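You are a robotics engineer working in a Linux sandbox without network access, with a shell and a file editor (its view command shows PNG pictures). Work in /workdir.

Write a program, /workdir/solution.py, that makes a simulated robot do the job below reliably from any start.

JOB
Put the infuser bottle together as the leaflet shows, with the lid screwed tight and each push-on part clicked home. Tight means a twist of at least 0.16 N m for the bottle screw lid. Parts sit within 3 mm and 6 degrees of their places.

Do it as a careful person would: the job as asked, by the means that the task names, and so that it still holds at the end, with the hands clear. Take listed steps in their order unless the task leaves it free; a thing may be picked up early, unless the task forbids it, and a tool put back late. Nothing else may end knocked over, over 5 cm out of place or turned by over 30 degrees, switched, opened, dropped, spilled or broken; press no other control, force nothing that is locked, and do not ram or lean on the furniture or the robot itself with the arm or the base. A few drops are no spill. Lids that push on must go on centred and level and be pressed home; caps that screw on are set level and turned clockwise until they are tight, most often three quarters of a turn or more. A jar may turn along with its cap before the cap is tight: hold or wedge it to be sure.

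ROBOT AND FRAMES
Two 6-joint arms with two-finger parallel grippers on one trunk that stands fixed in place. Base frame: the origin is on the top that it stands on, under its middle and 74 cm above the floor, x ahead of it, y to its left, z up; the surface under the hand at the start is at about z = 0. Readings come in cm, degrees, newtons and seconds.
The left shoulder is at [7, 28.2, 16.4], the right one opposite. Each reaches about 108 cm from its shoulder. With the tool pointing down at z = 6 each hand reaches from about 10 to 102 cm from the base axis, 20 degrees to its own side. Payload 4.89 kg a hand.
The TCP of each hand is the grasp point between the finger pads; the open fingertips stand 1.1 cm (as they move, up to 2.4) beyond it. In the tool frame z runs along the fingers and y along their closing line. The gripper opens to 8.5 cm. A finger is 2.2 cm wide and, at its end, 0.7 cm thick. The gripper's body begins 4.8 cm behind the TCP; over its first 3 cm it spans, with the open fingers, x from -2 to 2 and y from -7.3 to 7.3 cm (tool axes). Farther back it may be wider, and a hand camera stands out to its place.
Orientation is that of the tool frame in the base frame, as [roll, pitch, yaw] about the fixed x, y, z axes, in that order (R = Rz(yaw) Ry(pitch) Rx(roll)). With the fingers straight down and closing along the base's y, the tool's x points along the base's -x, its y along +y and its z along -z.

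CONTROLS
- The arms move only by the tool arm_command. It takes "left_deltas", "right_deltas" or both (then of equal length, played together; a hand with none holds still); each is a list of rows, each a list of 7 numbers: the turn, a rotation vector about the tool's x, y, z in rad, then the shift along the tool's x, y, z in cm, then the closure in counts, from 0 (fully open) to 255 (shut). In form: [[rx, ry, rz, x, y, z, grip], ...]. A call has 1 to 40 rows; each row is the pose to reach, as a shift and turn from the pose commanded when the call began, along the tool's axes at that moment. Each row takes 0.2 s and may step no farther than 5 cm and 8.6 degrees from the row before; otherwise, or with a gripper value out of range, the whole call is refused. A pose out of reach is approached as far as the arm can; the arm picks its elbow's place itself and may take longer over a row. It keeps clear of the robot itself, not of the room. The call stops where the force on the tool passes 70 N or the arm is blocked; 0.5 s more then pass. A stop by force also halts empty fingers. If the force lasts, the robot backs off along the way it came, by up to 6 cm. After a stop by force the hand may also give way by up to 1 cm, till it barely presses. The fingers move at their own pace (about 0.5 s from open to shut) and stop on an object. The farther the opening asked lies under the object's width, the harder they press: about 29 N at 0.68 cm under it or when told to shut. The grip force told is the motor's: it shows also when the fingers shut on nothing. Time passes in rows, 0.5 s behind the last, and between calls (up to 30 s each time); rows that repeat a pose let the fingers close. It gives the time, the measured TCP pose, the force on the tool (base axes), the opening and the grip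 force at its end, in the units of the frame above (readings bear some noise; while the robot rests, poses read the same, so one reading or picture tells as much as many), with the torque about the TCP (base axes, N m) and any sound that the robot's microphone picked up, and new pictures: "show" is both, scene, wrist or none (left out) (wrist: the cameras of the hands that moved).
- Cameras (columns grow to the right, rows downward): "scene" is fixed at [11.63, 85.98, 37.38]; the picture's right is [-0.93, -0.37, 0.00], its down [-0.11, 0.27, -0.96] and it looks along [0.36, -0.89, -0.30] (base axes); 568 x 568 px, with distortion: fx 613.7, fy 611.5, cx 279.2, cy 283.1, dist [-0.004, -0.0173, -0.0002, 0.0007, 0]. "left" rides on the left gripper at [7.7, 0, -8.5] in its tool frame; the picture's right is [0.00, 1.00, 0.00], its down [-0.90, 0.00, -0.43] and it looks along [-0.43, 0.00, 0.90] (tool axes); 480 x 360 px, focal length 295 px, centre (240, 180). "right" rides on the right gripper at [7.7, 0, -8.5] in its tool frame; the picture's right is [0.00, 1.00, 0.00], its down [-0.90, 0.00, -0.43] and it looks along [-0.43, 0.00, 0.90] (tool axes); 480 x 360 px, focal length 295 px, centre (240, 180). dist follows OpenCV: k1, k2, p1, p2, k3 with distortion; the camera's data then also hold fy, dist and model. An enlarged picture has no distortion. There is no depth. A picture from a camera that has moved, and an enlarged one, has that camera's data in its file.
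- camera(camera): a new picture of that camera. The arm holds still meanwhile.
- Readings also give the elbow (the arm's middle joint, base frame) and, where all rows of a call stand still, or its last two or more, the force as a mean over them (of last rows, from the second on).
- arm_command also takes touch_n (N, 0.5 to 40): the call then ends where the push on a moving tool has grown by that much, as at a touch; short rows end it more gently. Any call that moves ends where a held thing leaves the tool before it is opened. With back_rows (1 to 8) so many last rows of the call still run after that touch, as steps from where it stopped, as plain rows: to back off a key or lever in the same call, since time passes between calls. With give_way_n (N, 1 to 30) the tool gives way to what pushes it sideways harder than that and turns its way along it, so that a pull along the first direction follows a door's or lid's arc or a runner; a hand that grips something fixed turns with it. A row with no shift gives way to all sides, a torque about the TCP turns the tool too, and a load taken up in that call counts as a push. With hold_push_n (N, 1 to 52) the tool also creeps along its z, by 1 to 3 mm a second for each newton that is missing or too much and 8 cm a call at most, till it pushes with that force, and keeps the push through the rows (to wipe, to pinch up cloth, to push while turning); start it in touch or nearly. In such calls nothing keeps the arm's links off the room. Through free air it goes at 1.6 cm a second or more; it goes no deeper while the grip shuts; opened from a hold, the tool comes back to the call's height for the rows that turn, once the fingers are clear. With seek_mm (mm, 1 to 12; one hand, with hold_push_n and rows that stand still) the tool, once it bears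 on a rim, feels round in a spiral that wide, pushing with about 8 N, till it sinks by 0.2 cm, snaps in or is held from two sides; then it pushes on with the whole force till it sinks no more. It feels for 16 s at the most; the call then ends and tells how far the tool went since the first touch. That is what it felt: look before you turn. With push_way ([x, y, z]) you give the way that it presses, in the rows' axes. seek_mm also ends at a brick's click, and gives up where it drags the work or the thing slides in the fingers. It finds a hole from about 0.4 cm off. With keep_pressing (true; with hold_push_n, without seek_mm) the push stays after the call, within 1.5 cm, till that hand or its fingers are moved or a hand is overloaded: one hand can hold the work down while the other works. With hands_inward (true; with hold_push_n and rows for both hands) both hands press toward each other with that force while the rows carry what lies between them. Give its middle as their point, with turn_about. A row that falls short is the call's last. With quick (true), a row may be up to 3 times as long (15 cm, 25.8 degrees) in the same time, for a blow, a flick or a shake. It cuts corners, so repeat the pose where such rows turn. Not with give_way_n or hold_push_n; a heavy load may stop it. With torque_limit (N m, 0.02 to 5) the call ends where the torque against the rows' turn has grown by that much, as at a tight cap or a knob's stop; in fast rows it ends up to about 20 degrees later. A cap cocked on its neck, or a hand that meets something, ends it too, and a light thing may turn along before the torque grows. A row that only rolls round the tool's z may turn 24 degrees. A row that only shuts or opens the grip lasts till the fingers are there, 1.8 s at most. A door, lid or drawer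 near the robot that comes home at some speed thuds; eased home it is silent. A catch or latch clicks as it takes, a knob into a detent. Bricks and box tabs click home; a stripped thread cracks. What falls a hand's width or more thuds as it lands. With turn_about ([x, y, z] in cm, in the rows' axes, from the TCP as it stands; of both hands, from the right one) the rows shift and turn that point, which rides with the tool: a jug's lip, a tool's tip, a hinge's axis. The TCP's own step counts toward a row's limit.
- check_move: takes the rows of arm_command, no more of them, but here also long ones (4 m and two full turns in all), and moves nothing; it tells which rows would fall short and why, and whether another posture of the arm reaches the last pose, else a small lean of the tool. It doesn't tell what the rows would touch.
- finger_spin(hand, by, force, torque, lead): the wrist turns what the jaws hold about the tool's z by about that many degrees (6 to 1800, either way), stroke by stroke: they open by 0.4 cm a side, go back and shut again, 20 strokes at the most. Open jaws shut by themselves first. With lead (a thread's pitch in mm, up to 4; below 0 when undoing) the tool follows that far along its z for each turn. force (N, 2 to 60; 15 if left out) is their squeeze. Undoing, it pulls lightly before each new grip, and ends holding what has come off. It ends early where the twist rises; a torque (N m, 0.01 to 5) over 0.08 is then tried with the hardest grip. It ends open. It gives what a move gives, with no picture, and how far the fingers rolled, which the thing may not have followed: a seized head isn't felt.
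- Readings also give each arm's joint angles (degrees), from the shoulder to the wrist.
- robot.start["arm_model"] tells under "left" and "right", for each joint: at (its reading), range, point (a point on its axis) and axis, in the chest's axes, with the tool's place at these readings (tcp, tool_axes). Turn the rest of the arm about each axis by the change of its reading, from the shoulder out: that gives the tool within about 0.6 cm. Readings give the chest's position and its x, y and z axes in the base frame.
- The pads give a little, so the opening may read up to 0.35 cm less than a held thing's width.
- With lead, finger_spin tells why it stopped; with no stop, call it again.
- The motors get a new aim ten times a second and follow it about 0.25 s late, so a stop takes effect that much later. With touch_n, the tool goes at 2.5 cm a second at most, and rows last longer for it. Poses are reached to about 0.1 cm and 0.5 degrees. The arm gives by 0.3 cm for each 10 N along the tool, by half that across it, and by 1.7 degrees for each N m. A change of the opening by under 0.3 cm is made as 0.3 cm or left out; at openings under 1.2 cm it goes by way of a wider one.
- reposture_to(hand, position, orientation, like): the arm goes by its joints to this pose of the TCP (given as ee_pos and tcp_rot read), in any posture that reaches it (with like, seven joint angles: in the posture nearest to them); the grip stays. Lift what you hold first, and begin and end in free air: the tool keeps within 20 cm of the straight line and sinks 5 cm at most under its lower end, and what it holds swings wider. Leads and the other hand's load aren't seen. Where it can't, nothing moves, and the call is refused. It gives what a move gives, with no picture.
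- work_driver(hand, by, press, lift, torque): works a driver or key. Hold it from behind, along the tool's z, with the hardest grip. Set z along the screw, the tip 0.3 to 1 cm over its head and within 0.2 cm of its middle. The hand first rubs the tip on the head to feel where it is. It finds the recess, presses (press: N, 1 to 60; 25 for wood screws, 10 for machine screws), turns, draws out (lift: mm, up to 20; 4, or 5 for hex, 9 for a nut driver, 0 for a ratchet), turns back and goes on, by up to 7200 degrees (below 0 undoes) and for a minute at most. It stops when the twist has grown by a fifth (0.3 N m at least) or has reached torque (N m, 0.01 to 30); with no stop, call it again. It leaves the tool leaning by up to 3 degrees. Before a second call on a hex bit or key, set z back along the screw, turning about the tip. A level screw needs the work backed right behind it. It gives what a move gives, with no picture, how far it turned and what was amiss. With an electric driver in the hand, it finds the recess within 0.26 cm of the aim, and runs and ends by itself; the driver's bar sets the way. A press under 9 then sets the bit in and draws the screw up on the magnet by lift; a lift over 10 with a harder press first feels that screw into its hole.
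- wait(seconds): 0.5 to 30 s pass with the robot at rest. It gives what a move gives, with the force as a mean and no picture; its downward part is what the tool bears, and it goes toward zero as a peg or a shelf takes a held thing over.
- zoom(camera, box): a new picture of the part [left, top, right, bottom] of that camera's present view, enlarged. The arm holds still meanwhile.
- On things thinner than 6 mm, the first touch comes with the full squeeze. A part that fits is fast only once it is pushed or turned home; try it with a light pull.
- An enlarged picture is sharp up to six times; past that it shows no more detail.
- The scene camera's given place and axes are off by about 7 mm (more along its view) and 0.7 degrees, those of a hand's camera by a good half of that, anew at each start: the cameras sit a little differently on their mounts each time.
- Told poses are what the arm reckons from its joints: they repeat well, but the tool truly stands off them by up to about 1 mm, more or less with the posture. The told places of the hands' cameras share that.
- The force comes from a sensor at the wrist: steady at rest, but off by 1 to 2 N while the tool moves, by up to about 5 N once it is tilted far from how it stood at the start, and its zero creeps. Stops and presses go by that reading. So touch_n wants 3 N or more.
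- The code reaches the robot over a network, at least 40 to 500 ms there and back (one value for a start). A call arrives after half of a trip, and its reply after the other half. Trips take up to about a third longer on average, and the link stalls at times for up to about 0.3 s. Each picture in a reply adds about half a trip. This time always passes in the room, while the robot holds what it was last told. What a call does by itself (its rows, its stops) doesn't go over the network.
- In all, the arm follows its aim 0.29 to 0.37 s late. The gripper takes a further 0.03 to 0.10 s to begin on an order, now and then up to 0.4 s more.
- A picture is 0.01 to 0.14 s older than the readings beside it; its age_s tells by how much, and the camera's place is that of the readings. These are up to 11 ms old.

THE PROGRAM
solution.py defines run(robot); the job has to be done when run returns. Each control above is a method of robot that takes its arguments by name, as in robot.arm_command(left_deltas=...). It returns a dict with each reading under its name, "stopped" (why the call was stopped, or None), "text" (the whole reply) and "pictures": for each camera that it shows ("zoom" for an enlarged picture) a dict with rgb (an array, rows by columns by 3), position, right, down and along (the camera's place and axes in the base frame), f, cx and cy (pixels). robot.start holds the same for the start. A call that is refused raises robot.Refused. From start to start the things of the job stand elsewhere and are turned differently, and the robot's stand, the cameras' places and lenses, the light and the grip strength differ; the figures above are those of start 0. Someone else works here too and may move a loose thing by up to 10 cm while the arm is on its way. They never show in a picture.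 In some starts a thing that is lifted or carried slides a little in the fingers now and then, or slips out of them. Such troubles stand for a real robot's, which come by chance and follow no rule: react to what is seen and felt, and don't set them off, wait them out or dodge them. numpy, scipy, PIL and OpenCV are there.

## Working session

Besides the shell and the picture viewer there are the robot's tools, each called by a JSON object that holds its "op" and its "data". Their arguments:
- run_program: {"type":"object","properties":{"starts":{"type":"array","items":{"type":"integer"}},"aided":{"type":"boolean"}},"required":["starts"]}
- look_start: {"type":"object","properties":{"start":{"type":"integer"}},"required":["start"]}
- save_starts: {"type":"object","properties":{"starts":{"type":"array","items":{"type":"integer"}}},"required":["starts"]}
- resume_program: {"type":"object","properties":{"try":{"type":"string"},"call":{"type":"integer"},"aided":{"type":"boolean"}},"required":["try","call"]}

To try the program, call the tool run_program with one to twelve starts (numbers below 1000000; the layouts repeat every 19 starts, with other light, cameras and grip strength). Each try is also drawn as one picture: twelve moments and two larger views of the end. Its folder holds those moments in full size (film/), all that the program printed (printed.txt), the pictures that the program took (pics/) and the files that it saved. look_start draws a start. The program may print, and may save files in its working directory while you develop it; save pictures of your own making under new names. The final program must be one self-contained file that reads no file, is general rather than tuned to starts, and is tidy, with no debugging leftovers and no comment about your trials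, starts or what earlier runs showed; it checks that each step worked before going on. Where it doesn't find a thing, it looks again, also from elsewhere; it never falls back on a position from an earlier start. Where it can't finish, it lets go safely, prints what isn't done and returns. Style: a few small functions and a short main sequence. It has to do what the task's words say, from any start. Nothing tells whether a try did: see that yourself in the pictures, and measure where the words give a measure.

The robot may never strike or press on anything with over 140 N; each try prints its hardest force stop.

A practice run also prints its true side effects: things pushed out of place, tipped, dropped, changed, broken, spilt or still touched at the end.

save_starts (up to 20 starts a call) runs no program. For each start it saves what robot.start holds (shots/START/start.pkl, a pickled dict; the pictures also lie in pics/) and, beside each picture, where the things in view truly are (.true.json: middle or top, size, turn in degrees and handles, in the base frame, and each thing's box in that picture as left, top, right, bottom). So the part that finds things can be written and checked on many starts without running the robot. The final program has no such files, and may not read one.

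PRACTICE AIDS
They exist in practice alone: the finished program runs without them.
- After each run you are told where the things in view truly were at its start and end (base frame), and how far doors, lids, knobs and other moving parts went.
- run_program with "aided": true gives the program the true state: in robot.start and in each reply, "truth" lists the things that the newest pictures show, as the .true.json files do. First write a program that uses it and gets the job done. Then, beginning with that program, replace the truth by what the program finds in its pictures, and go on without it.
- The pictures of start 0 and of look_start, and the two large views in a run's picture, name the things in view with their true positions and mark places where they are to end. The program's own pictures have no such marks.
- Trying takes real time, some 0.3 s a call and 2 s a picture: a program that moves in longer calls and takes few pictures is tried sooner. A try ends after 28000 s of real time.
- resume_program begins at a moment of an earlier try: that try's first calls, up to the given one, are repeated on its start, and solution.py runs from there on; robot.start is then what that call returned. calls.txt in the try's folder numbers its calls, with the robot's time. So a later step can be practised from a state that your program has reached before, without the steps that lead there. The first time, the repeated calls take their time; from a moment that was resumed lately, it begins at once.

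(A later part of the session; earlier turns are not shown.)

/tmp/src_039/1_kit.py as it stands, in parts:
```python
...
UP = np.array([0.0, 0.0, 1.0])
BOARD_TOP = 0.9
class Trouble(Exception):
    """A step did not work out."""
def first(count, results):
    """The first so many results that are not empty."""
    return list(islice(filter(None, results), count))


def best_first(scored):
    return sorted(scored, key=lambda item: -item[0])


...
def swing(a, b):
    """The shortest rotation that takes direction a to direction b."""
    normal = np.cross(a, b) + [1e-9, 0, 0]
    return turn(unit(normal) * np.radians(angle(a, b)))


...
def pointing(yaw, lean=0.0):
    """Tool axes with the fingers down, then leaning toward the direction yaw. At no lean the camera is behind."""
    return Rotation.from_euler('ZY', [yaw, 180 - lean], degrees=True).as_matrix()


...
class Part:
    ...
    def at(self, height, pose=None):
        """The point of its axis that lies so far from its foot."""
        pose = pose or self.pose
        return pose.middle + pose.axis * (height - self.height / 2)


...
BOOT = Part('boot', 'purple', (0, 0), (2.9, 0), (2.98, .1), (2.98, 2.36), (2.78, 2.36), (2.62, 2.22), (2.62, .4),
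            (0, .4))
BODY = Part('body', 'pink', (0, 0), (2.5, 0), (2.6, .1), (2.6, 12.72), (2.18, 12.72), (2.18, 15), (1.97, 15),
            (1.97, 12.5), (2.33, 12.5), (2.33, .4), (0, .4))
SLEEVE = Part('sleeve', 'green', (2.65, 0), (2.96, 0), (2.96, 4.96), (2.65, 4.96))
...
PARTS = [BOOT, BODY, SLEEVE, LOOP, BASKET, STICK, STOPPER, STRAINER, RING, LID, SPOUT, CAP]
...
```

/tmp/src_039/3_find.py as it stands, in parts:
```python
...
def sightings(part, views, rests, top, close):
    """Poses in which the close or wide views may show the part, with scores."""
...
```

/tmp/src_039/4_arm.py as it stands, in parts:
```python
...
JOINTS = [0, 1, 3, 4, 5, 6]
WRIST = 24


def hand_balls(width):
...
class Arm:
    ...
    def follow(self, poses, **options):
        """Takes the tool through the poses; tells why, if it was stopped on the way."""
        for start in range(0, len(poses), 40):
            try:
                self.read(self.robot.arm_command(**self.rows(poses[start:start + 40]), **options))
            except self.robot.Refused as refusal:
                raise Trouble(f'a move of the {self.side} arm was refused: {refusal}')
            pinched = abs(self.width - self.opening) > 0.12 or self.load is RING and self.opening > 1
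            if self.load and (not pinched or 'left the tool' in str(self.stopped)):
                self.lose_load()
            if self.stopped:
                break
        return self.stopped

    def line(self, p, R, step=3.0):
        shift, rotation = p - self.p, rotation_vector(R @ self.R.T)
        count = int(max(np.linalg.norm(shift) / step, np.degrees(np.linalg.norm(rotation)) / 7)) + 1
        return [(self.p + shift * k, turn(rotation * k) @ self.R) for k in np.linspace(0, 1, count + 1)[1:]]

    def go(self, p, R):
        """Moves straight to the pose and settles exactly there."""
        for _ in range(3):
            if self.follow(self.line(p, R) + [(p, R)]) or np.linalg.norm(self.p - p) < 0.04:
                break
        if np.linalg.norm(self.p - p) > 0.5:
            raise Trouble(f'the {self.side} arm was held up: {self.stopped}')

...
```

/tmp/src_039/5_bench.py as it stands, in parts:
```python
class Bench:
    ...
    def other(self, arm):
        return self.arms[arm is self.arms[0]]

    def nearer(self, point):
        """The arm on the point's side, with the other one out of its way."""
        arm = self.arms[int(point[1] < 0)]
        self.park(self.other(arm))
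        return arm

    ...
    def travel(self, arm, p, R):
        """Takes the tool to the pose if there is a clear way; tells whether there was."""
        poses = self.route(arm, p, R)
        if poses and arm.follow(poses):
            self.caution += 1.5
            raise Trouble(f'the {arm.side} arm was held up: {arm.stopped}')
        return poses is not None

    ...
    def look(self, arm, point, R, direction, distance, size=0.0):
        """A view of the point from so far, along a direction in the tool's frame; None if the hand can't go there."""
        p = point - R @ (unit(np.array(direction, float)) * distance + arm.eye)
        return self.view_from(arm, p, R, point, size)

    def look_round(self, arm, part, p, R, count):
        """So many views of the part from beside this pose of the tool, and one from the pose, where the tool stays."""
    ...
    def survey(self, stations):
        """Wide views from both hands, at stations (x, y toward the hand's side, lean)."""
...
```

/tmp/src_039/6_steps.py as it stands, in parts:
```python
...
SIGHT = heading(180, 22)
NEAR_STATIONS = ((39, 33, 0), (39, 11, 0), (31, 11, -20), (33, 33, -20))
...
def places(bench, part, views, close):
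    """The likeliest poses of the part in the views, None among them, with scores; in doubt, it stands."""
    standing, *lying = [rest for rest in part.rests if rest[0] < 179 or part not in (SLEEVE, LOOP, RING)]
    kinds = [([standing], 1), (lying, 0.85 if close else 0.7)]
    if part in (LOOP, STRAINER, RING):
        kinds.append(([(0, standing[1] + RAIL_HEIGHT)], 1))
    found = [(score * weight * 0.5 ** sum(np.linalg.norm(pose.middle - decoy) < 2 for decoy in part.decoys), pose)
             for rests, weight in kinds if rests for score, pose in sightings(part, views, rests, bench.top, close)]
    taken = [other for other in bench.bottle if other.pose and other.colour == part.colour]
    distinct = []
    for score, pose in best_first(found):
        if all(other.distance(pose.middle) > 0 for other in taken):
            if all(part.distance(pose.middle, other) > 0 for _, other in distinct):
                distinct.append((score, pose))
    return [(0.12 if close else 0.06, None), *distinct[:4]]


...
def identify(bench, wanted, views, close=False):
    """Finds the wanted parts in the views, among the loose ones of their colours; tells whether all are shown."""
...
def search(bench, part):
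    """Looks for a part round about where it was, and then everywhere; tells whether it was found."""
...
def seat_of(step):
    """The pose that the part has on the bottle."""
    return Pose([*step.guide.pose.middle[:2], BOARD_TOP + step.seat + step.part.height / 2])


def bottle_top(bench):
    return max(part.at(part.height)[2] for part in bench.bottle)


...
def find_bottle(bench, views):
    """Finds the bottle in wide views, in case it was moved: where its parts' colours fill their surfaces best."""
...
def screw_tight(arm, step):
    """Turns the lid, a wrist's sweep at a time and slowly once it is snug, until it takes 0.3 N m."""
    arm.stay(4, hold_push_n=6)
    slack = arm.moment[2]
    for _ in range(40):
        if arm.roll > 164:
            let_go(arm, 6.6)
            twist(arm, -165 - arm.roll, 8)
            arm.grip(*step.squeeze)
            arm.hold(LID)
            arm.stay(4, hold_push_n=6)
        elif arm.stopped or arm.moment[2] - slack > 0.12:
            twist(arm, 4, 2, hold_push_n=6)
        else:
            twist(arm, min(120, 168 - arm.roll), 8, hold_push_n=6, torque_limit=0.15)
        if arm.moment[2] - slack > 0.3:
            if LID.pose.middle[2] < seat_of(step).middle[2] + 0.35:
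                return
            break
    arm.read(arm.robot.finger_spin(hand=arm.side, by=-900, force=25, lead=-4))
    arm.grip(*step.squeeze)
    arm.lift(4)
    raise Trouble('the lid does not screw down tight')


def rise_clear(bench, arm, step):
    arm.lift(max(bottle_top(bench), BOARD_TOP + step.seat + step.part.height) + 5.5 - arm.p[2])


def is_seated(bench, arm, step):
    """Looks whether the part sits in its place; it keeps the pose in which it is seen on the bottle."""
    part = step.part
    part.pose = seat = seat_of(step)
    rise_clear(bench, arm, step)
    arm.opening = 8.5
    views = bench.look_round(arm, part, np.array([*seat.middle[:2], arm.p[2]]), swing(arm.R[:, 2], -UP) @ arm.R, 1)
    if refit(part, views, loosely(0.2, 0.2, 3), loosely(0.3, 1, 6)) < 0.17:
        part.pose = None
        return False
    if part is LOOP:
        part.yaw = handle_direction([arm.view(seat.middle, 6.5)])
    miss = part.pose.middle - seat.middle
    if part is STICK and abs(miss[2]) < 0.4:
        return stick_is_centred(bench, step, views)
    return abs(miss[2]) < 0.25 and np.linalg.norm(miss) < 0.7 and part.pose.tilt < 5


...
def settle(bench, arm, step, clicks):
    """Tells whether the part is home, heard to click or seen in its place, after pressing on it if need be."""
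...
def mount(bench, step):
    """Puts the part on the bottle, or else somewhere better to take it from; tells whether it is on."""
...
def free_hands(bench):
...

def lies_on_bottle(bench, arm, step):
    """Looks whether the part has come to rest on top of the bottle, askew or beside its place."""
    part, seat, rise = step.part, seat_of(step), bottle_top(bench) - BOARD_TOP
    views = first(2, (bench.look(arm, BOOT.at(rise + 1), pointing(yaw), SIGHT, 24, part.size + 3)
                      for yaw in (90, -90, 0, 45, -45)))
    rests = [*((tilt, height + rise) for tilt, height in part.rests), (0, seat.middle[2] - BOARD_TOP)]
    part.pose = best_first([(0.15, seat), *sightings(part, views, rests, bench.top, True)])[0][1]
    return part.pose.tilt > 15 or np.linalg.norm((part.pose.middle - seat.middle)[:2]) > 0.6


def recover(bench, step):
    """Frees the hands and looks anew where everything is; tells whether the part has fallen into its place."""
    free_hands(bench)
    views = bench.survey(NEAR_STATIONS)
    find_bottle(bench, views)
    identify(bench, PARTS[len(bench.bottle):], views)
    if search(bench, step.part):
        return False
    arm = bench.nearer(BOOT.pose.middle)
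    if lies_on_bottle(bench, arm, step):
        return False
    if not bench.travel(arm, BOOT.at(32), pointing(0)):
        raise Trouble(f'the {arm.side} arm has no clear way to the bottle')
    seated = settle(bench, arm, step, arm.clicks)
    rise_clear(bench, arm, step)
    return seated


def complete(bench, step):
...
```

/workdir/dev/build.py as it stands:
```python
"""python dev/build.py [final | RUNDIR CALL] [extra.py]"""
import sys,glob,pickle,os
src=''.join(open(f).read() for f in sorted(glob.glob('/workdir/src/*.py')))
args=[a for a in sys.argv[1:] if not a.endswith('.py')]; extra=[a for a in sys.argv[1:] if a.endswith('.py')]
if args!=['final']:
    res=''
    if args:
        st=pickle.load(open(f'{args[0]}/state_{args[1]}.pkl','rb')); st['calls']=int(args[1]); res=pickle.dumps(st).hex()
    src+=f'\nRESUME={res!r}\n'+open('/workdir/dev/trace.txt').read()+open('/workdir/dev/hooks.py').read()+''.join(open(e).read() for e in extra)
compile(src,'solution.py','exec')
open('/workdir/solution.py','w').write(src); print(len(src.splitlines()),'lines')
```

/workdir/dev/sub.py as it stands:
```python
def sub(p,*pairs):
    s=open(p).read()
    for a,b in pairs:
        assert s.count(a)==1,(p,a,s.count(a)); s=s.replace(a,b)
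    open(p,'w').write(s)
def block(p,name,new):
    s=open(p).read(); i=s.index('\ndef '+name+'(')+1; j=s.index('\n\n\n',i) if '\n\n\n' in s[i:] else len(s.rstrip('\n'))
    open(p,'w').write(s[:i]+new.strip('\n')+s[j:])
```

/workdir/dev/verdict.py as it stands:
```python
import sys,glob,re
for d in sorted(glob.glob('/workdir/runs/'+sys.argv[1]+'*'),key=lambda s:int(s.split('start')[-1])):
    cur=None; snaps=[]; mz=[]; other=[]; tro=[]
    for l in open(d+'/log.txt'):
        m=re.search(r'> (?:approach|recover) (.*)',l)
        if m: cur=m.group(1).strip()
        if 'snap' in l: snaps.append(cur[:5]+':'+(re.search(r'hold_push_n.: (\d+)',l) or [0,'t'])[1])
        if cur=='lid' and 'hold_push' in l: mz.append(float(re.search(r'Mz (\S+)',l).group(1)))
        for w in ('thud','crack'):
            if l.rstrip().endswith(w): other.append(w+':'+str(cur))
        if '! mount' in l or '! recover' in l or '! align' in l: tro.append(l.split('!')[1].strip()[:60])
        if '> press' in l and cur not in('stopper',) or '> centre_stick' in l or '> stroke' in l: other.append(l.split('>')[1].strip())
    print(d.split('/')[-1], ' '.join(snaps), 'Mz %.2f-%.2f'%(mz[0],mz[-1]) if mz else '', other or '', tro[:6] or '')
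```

```bash
cd /workdir; python - <<'E'
import sys; sys.path.insert(0,'dev')
from sub import sub, block
sub('src/4_arm.py',("""            if self.follow(self.line(p, R) + [(p, R)]) or np.linalg.norm(self.p - p) < 0.04:
                break
""","""            stopped = self.follow(self.line(p, R) + [(p, R)])
            if stopped and LEFT_THE_TOOL not in stopped or np.linalg.norm(self.p - p) < 0.04:
                break
"""),("'left the tool' in str(self.stopped)","LEFT_THE_TOOL in str(self.stopped)"),
("WRIST = 24\n","WRIST = 24\nLEFT_THE_TOOL = 'the held thing left the tool'\n"))
sub('src/6_steps.py',
("if other.pose and other.colour == part.colour]","if other.pose and part not in (BODY, SLEEVE)]"),
("until it takes 0.3 N m.","until it takes 0.25 N m."),
("arm.moment[2] - slack > 0.3:","arm.moment[2] - slack > 0.25:"),
("""    views = bench.look_round(arm, part, np.array([*seat.middle[:2], arm.p[2]]), swing(arm.R[:, 2], -UP) @ arm.R, 1)
""","""    over = np.array([*seat.middle[:2], arm.p[2]]), swing(arm.R[:, 2], -UP) @ arm.R
    views = bench.look_round(arm, part, *over, 0 if part is SLEEVE else 1)
"""))
block('src/6_steps.py','lies_on_bottle','''def look_on_bottle(bench, step):
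    """Looks for the part on top of the bottle; unless it shows there askew or aside, it may be in its place."""
    part, seat, rise = step.part, seat_of(step), bottle_top(bench) - BOARD_TOP
    arm = bench.nearer(seat.middle)
    views = first(2, (bench.look(arm, BOOT.at(rise + 1), pointing(yaw), SIGHT, 24, part.size + 3)
                      for yaw in (90, -90, 0, 45, -45)))
    rests = [*((tilt, height + rise) for tilt, height in part.rests), (0, seat.middle[2] - BOARD_TOP)]
    part.pose = best_first([(0.15, seat), *sightings(part, views, rests, bench.top, True)])[0][1]
''')
block('src/6_steps.py','recover','''def recover(bench, step):
    """Frees the hands and looks anew where everything is; tells whether the part is in its place after all."""
    part = step.part
    free_hands(bench)
    views = bench.survey(NEAR_STATIONS)
    find_bottle(bench, views)
    identify(bench, PARTS[len(bench.bottle):], views)
    if not search(bench, part):
        look_on_bottle(bench, step)
    if part.pose.tilt > 15 or np.linalg.norm((part.pose.middle - seat_of(step).middle)[:2]) > 0.7:
        return False
    arm = bench.nearer(BOOT.pose.middle)
    if not bench.travel(arm, BOOT.at(32), pointing(0)):
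        raise Trouble(f'the {arm.side} arm has no clear way to the bottle')
    seated = settle(bench, arm, step, arm.clicks)
    rise_clear(bench, arm, step)
    return seated
''')
E
sed -i 's/lies_on_bottle/look_on_bottle/' dev/trace.txt; python dev/build.py; python dev/lint.py; cat dev/drop.py; grep -n "def first" -A3 src/1_kit.py
```

```text
1661 lines
unused globals set()
unused attrs set()
1532 lines


# ---- practice only: let parts go in mid-carry, to exercise the recovery
_D = dict(armed=None, done=set(), rng=None)
_follow0, _carry0, _complete0 = Arm.follow, carry_over, complete
def _follow(arm, poses, **options):
    if _D['armed'] and arm.load is _D['armed'] and len(poses) >= 4 and not options:
        _D['armed'] = None
        k = max(1, int(len(poses[:40]) * _D['rng'].uniform(0.25, 1.0)) - 1)
        rows = arm.rows(poses[:k + 2])
        for row in list(rows.values())[0][k - 1:]: row[6] = int(255 * (1 - min(arm.width + 1.2, 8.5) / 8.5)) if arm.load is not RING else 230
        arm.read(arm.robot.arm_command(**rows))
        _say('DROP', arm.load.name, 'at', arm.p, 'row', k, 'of', len(poses))
        arm.opening = float(arm.width)
        arm.lose_load()
    return _follow0(arm, poses, **options)
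Arm.follow = _follow
def carry_over(bench, arm, step):
    if _D['rng'] is None:
        _D['rng'] = np.random.default_rng(int(abs(arm.eye[0]) * 1e6))
        _D['parts'] = [PARTS[2:][i] for i in _D['rng'].choice(10, DROPS, replace=False, p=unit(np.array(WEIGHTS, float)) / unit(np.array(WEIGHTS, float)).sum())]
        _say('WILL DROP', [p.name for p in _D['parts']])
    if step.part in _D['parts'] and step.part not in _D['done']:
        _D['done'].add(step.part); _D['armed'] = step.part
    return _carry0(bench, arm, step)
def complete(bench, step):
    c0 = _S['calls']
    try:
        _complete0(bench, step)
        if step.part in _D['done']: _say('RESULT ok', step.part.name, _S['calls'] - c0, 'calls')
    except Trouble as e:
        _say('RESULT FAIL', step.part.name, _S['calls'] - c0, 'calls', e)
        if step.part not in (SLEEVE, STOPPER, RING, CAP): raise
        free_hands(bench); bench.bottle.append(step.part); step.part.pose = seat_of(step)
DROPS, WEIGHTS = 5, [1, 1, .6, .8, 1.2, 1.2, 1.2, 1, 1, 1]
21:def first(count, results):
22-    """The first so many results that are not empty."""
23-    return list(islice(filter(None, results), count))
24-
```

```bash
cd /workdir; cat > tmp/x1.py <<'E'

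def complete(bench, step):
    print('mount', mount(bench, step))
    print('recover', recover(bench, step))
    raise Trouble('test over')
E
python dev/build.py runs/039_start61 106 tmp/x1.py; sed -n 105,108p runs/039_start61/calls.txt | cut -c1-150
```

```text
1666 lines
105 183.4 s arm_command
106 184.5 s arm_command
107 185.4 s check_move
108 185.5 s check_move
```

{"op": "resume_program", "data": {"try": "039_start61", "call": 106, "aided": true}}

```text
start 61: the program ran to its end; ended at 373 s after 103 calls; force stops 0; side effects: none; picture: runs/040_start61/film.png
truly, at the start (base frame, cm): grip sleeve middle [32.9, 26.5, 3.4], turned -81.0 degrees; carry loop middle [24.0, 32.2, 2.0], turned -90.0 degrees; infuser basket middle [44.4, 29.4, 5.8], turned 116.0 degrees; ice stick middle [39.6, -1.1, 4.8], turned -165.0 degrees; seal ring middle [24.0, -8.0, 2.0], turned -90.0 degrees; bottle body middle [43.4, 11.2, 3.5], turned -18.0 degrees; ice stick stopper middle [38.5, -27.9, 1.9], turned -142.0 degrees; strainer middle [32.5, -8.0, 2.6], turned -90.0 degrees; bottle screw lid middle [43.0, -13.0, 3.3], turned 165.0 degrees; drinking spout middle [24.1, -25.4, 2.3], turned -156.0 degrees; spout cap middle [30.2, -13.4, 2.1], turned 147.0 degrees; bottle leaflet middle [59.8, 4.0, 13.3], turned -90.0 degrees; purple stock tumbler middle [63.0, -42.5, 4.5], turned 90.0 degrees; yellow stock tumbler middle [63.5, 50.5, 4.5], turned 90.0 degrees; red stock tumbler middle [62.5, -51.0, 4.5], turned 90.0 degrees; green stock tumbler middle [62.0, 59.0, 4.5], turned 90.0 degrees
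truly, at the end (base frame, cm): grip sleeve middle [32.9, 26.5, 3.4], turned -81.0 degrees; carry loop middle [24.0, 32.2, 2.0], turned -90.0 degrees; infuser basket middle [44.4, 29.4, 5.8], turned 116.0 degrees; ice stick middle [39.6, -1.1, 4.8], turned -165.0 degrees; bottle body middle [28.7, 3.8, 8.8], turned 9.0 degrees; ice stick stopper middle [38.5, -27.9, 1.9], turned -142.0 degrees; strainer middle [32.5, -8.0, 2.6], turned -90.0 degrees; bottle screw lid middle [43.0, -13.0, 3.3], turned 165.0 degrees; spout cap middle [30.2, -13.4, 2.1], turned 147.0 degrees; purple stock tumbler middle [63.0, -42.5, 4.5], turned 90.0 degrees; red stock tumbler middle [62.5, -51.0, 4.5], turned 90.0 degrees; yellow stock tumbler middle [63.5, 50.5, 4.5], turned 90.0 degrees; green stock tumbler middle [62.0, 59.0, 4.5], turned 90.0 degrees
mount True
recover True
test over; not fitted: body, sleeve, carry loop, basket, ice stick, stopper, strainer, seal ring, lid, spout, cap
```

```bash
cd /workdir; grep -v "check:\|fit approach\|cand" runs/040_start61/log.txt | cut -c1-200 | tail -42
```

```text
[106 0s]  > approach body
[108 0s]   = plan_grasp body [38.   37.22  8.47] tilt 0.4 -> ('left', (345, 0, 10.5), 'w 4.45')
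[114 193s]  > pick body left
[116 198s]     l {'touch_n': 4} p [37.95 37.31 16.55] tip 14.56 w 5.67 F [0.0, 0.4, 0.6] Mz 0.01 j6 -31.3  
[120 203s]     l {'grip': 3.43, 'gf': 27.1} p [38.   37.35 16.59] tip 14.38 w 4.48 F [-0.1, 0.3, 0.5] Mz 0.01 j6 -30.9  
[123 206s]  > carry_over body left
[132 215s]   fit locate_bottle boot [2, 3, 4] score 0.54 moved [-0.   -0.01  0.02] [28.48  4.    2.1 ] tilt 0.0 err [-0.02  0.   -0.  ] true tilt 0
[132 215s]   fit locate_bottle boot [2, 3, 4] score 0.54 moved [-0.   -0.01  0.02] [28.48  4.    2.1 ] tilt 0.0 err [-0.02  0.   -0.  ] true tilt 0
[132 215s]   fit locate_bottle boot [2, 3, 4] score 0.55 moved [0.   0.   0.01] [28.48  4.01  2.11] tilt 0.0 err [-0.02  0.01  0.01] true tilt 0
[133 215s]    fit check_load body [5] score 0.43 moved [-0.   -0.   -0.01] [28.48  3.98 12.94] tilt 0.1 err [-0.02 -0.02  0.04] true tilt 0
[133 215s]    fit check_load body [5] score 0.43 moved [-0.   -0.   -0.01] [28.48  3.98 12.94] tilt 0.1 err [-0.02 -0.02  0.04] true tilt 0
[133 215s]    fit check_load body [5] score 0.43 moved [-0.  0. -0.] [28.48  3.99 12.95] tilt 0.1 err [-0.02 -0.01  0.05] true tilt 0
[133 215s]   = check_load body [28.48  3.99 12.95] tilt 0.2 err [-0.02 -0.01  0.05] true tilt 0 -> 
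[135 218s]  > lower body left
[137 224s]     l {'touch_n': 4} p [28.58  3.91 17.12] tip 14.91 w 4.48 F [0.4, 0.6, 1.7] Mz 0.02 j6 -32.8 stopped in row 21 (left hand): the force on the tool changed 
[138 227s]    l {'hold_push_n': 14} p [28.63  3.87 17.07] tip 14.86 w 4.48 F [-0.2, 0.8, 15.4] Mz 0.03 j6 -32.8  
[139 229s]    l {'hold_push_n': 22} p [28.7   3.86 16.88] tip 14.67 w 4.48 F [-1.7, 1.0, 23.0] Mz 0.01 j6 -32.9  snap
[140 232s]    l {'grip': 5.23, 'gf': 0.0} p [28.69  3.86 16.93] tip 14.86 w 5.29 F [0.3, 0.1, -0.2] Mz 0.01 j6 -32.8  
[143 235s] = mount body [28.68  3.91  8.7 ] tilt 0.0 err [ 0.18 -0.09 -4.2 ] true tilt 0 -> True
[143 235s] > recover body
[144 237s]    l {'grip': 8.5, 'gf': 0.0} p [28.67  3.89 21.82] tip 20.70 w 8.53 F [0.8, 0.6, -0.6] Mz 0.0 j6 -32.9  
[159 252s]    r {'grip': 8.5, 'gf': 0.0} p [ 43.96 -42.    30.02] tip 28.90 w 8.53 F [0.6, 0.1, -0.7] Mz 0.01 j6 -20.3  
[173 263s]   handle -89.5 true -90.0
[173 263s]  = seen body [28.79  3.74  8.36] tilt 1.7 err [ 0.19 -0.26 -0.44] true tilt 0 true [28.6, 4.0, 8.8]
[173 263s]  > search body
[179 308s]   = identify body [28.68  3.95  8.42] tilt 1.2 err [ 0.08 -0.05 -0.38] true tilt 0 -> True
[185 319s]   = identify body [28.6   3.98  8.54] tilt 0.5 err [ 0.   -0.02 -0.26] true tilt 0 -> True
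[187 326s]  > press body left
[189 329s]     l {'grip': 3.4, 'gf': 0.1} p [28.54  3.93 32.93] tip 30.58 w 3.35 F [0.8, 1.1, 0.0] Mz 0.01 j6 41.7  
[191 339s]     l {'touch_n': 4} p [28.48  4.04 26.91] tip 24.56 w 3.35 F [0.4, 0.5, 0.2] Mz 0.01 j6 41.7  
[192 348s]     l {'touch_n': 4} p [28.48  4.01 20.99] tip 18.64 w 3.35 F [0.3, 0.4, -0.1] Mz 0.0 j6 41.7  
[193 352s]     l {'touch_n': 4} p [28.5   3.95 18.63] tip 16.28 w 3.35 F [0.2, 0.6, 1.2] Mz 0.03 j6 41.7 stopped in row 18 (left hand): the force on the tool changed 
[194 355s]     l {'hold_push_n': 14} p [28.53  3.96 18.6 ] tip 16.26 w 3.4 F [-0.2, 0.4, 12.9] Mz 0.03 j6 41.7  
[195 357s]     l {'hold_push_n': 22} p [28.59  3.95 18.58] tip 16.24 w 3.48 F [-0.4, 1.2, 21.5] Mz 0.03 j6 41.7  
[196 359s]     l {'hold_push_n': 30} p [28.57  3.88 18.55] tip 16.23 w 3.59 F [0.0, 1.9, 31.1] Mz 0.03 j6 41.8  
[197 362s]     l {'hold_push_n': 36} p [28.59  3.85 18.54] tip 16.22 w 3.65 F [-0.1, 2.3, 35.7] Mz 0.03 j6 41.8  
[198 363s]     l {} p [28.47  3.98 20.22] tip 17.87 w 3.35 F [0.3, 0.7, 0.2] Mz 0.01 j6 41.8 stopped in row 3 (left hand): the held thing left the tool;  
[206 368s]   fit is_seated body [18, 19] score 0.46 moved [ 0.17 -0.17  0.01] [28.66  3.84  8.81] tilt 0.1 err [-0.04  0.04  0.01] true tilt 0
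[206 368s]   fit is_seated body [18, 19] score 0.44 moved [ 0.15 -0.16  0.13] [28.64  3.85  8.93] tilt 0.6 err [-0.06  0.05  0.13] true tilt 0
[206 368s]  = is_seated body [28.66  3.84  8.81] tilt 0.1 err [-0.04  0.04  0.01] true tilt 0 -> True
[209 373s] END cpu 42
```

```bash
cd /workdir; python dev/build.py
```

```text
1661 lines
```

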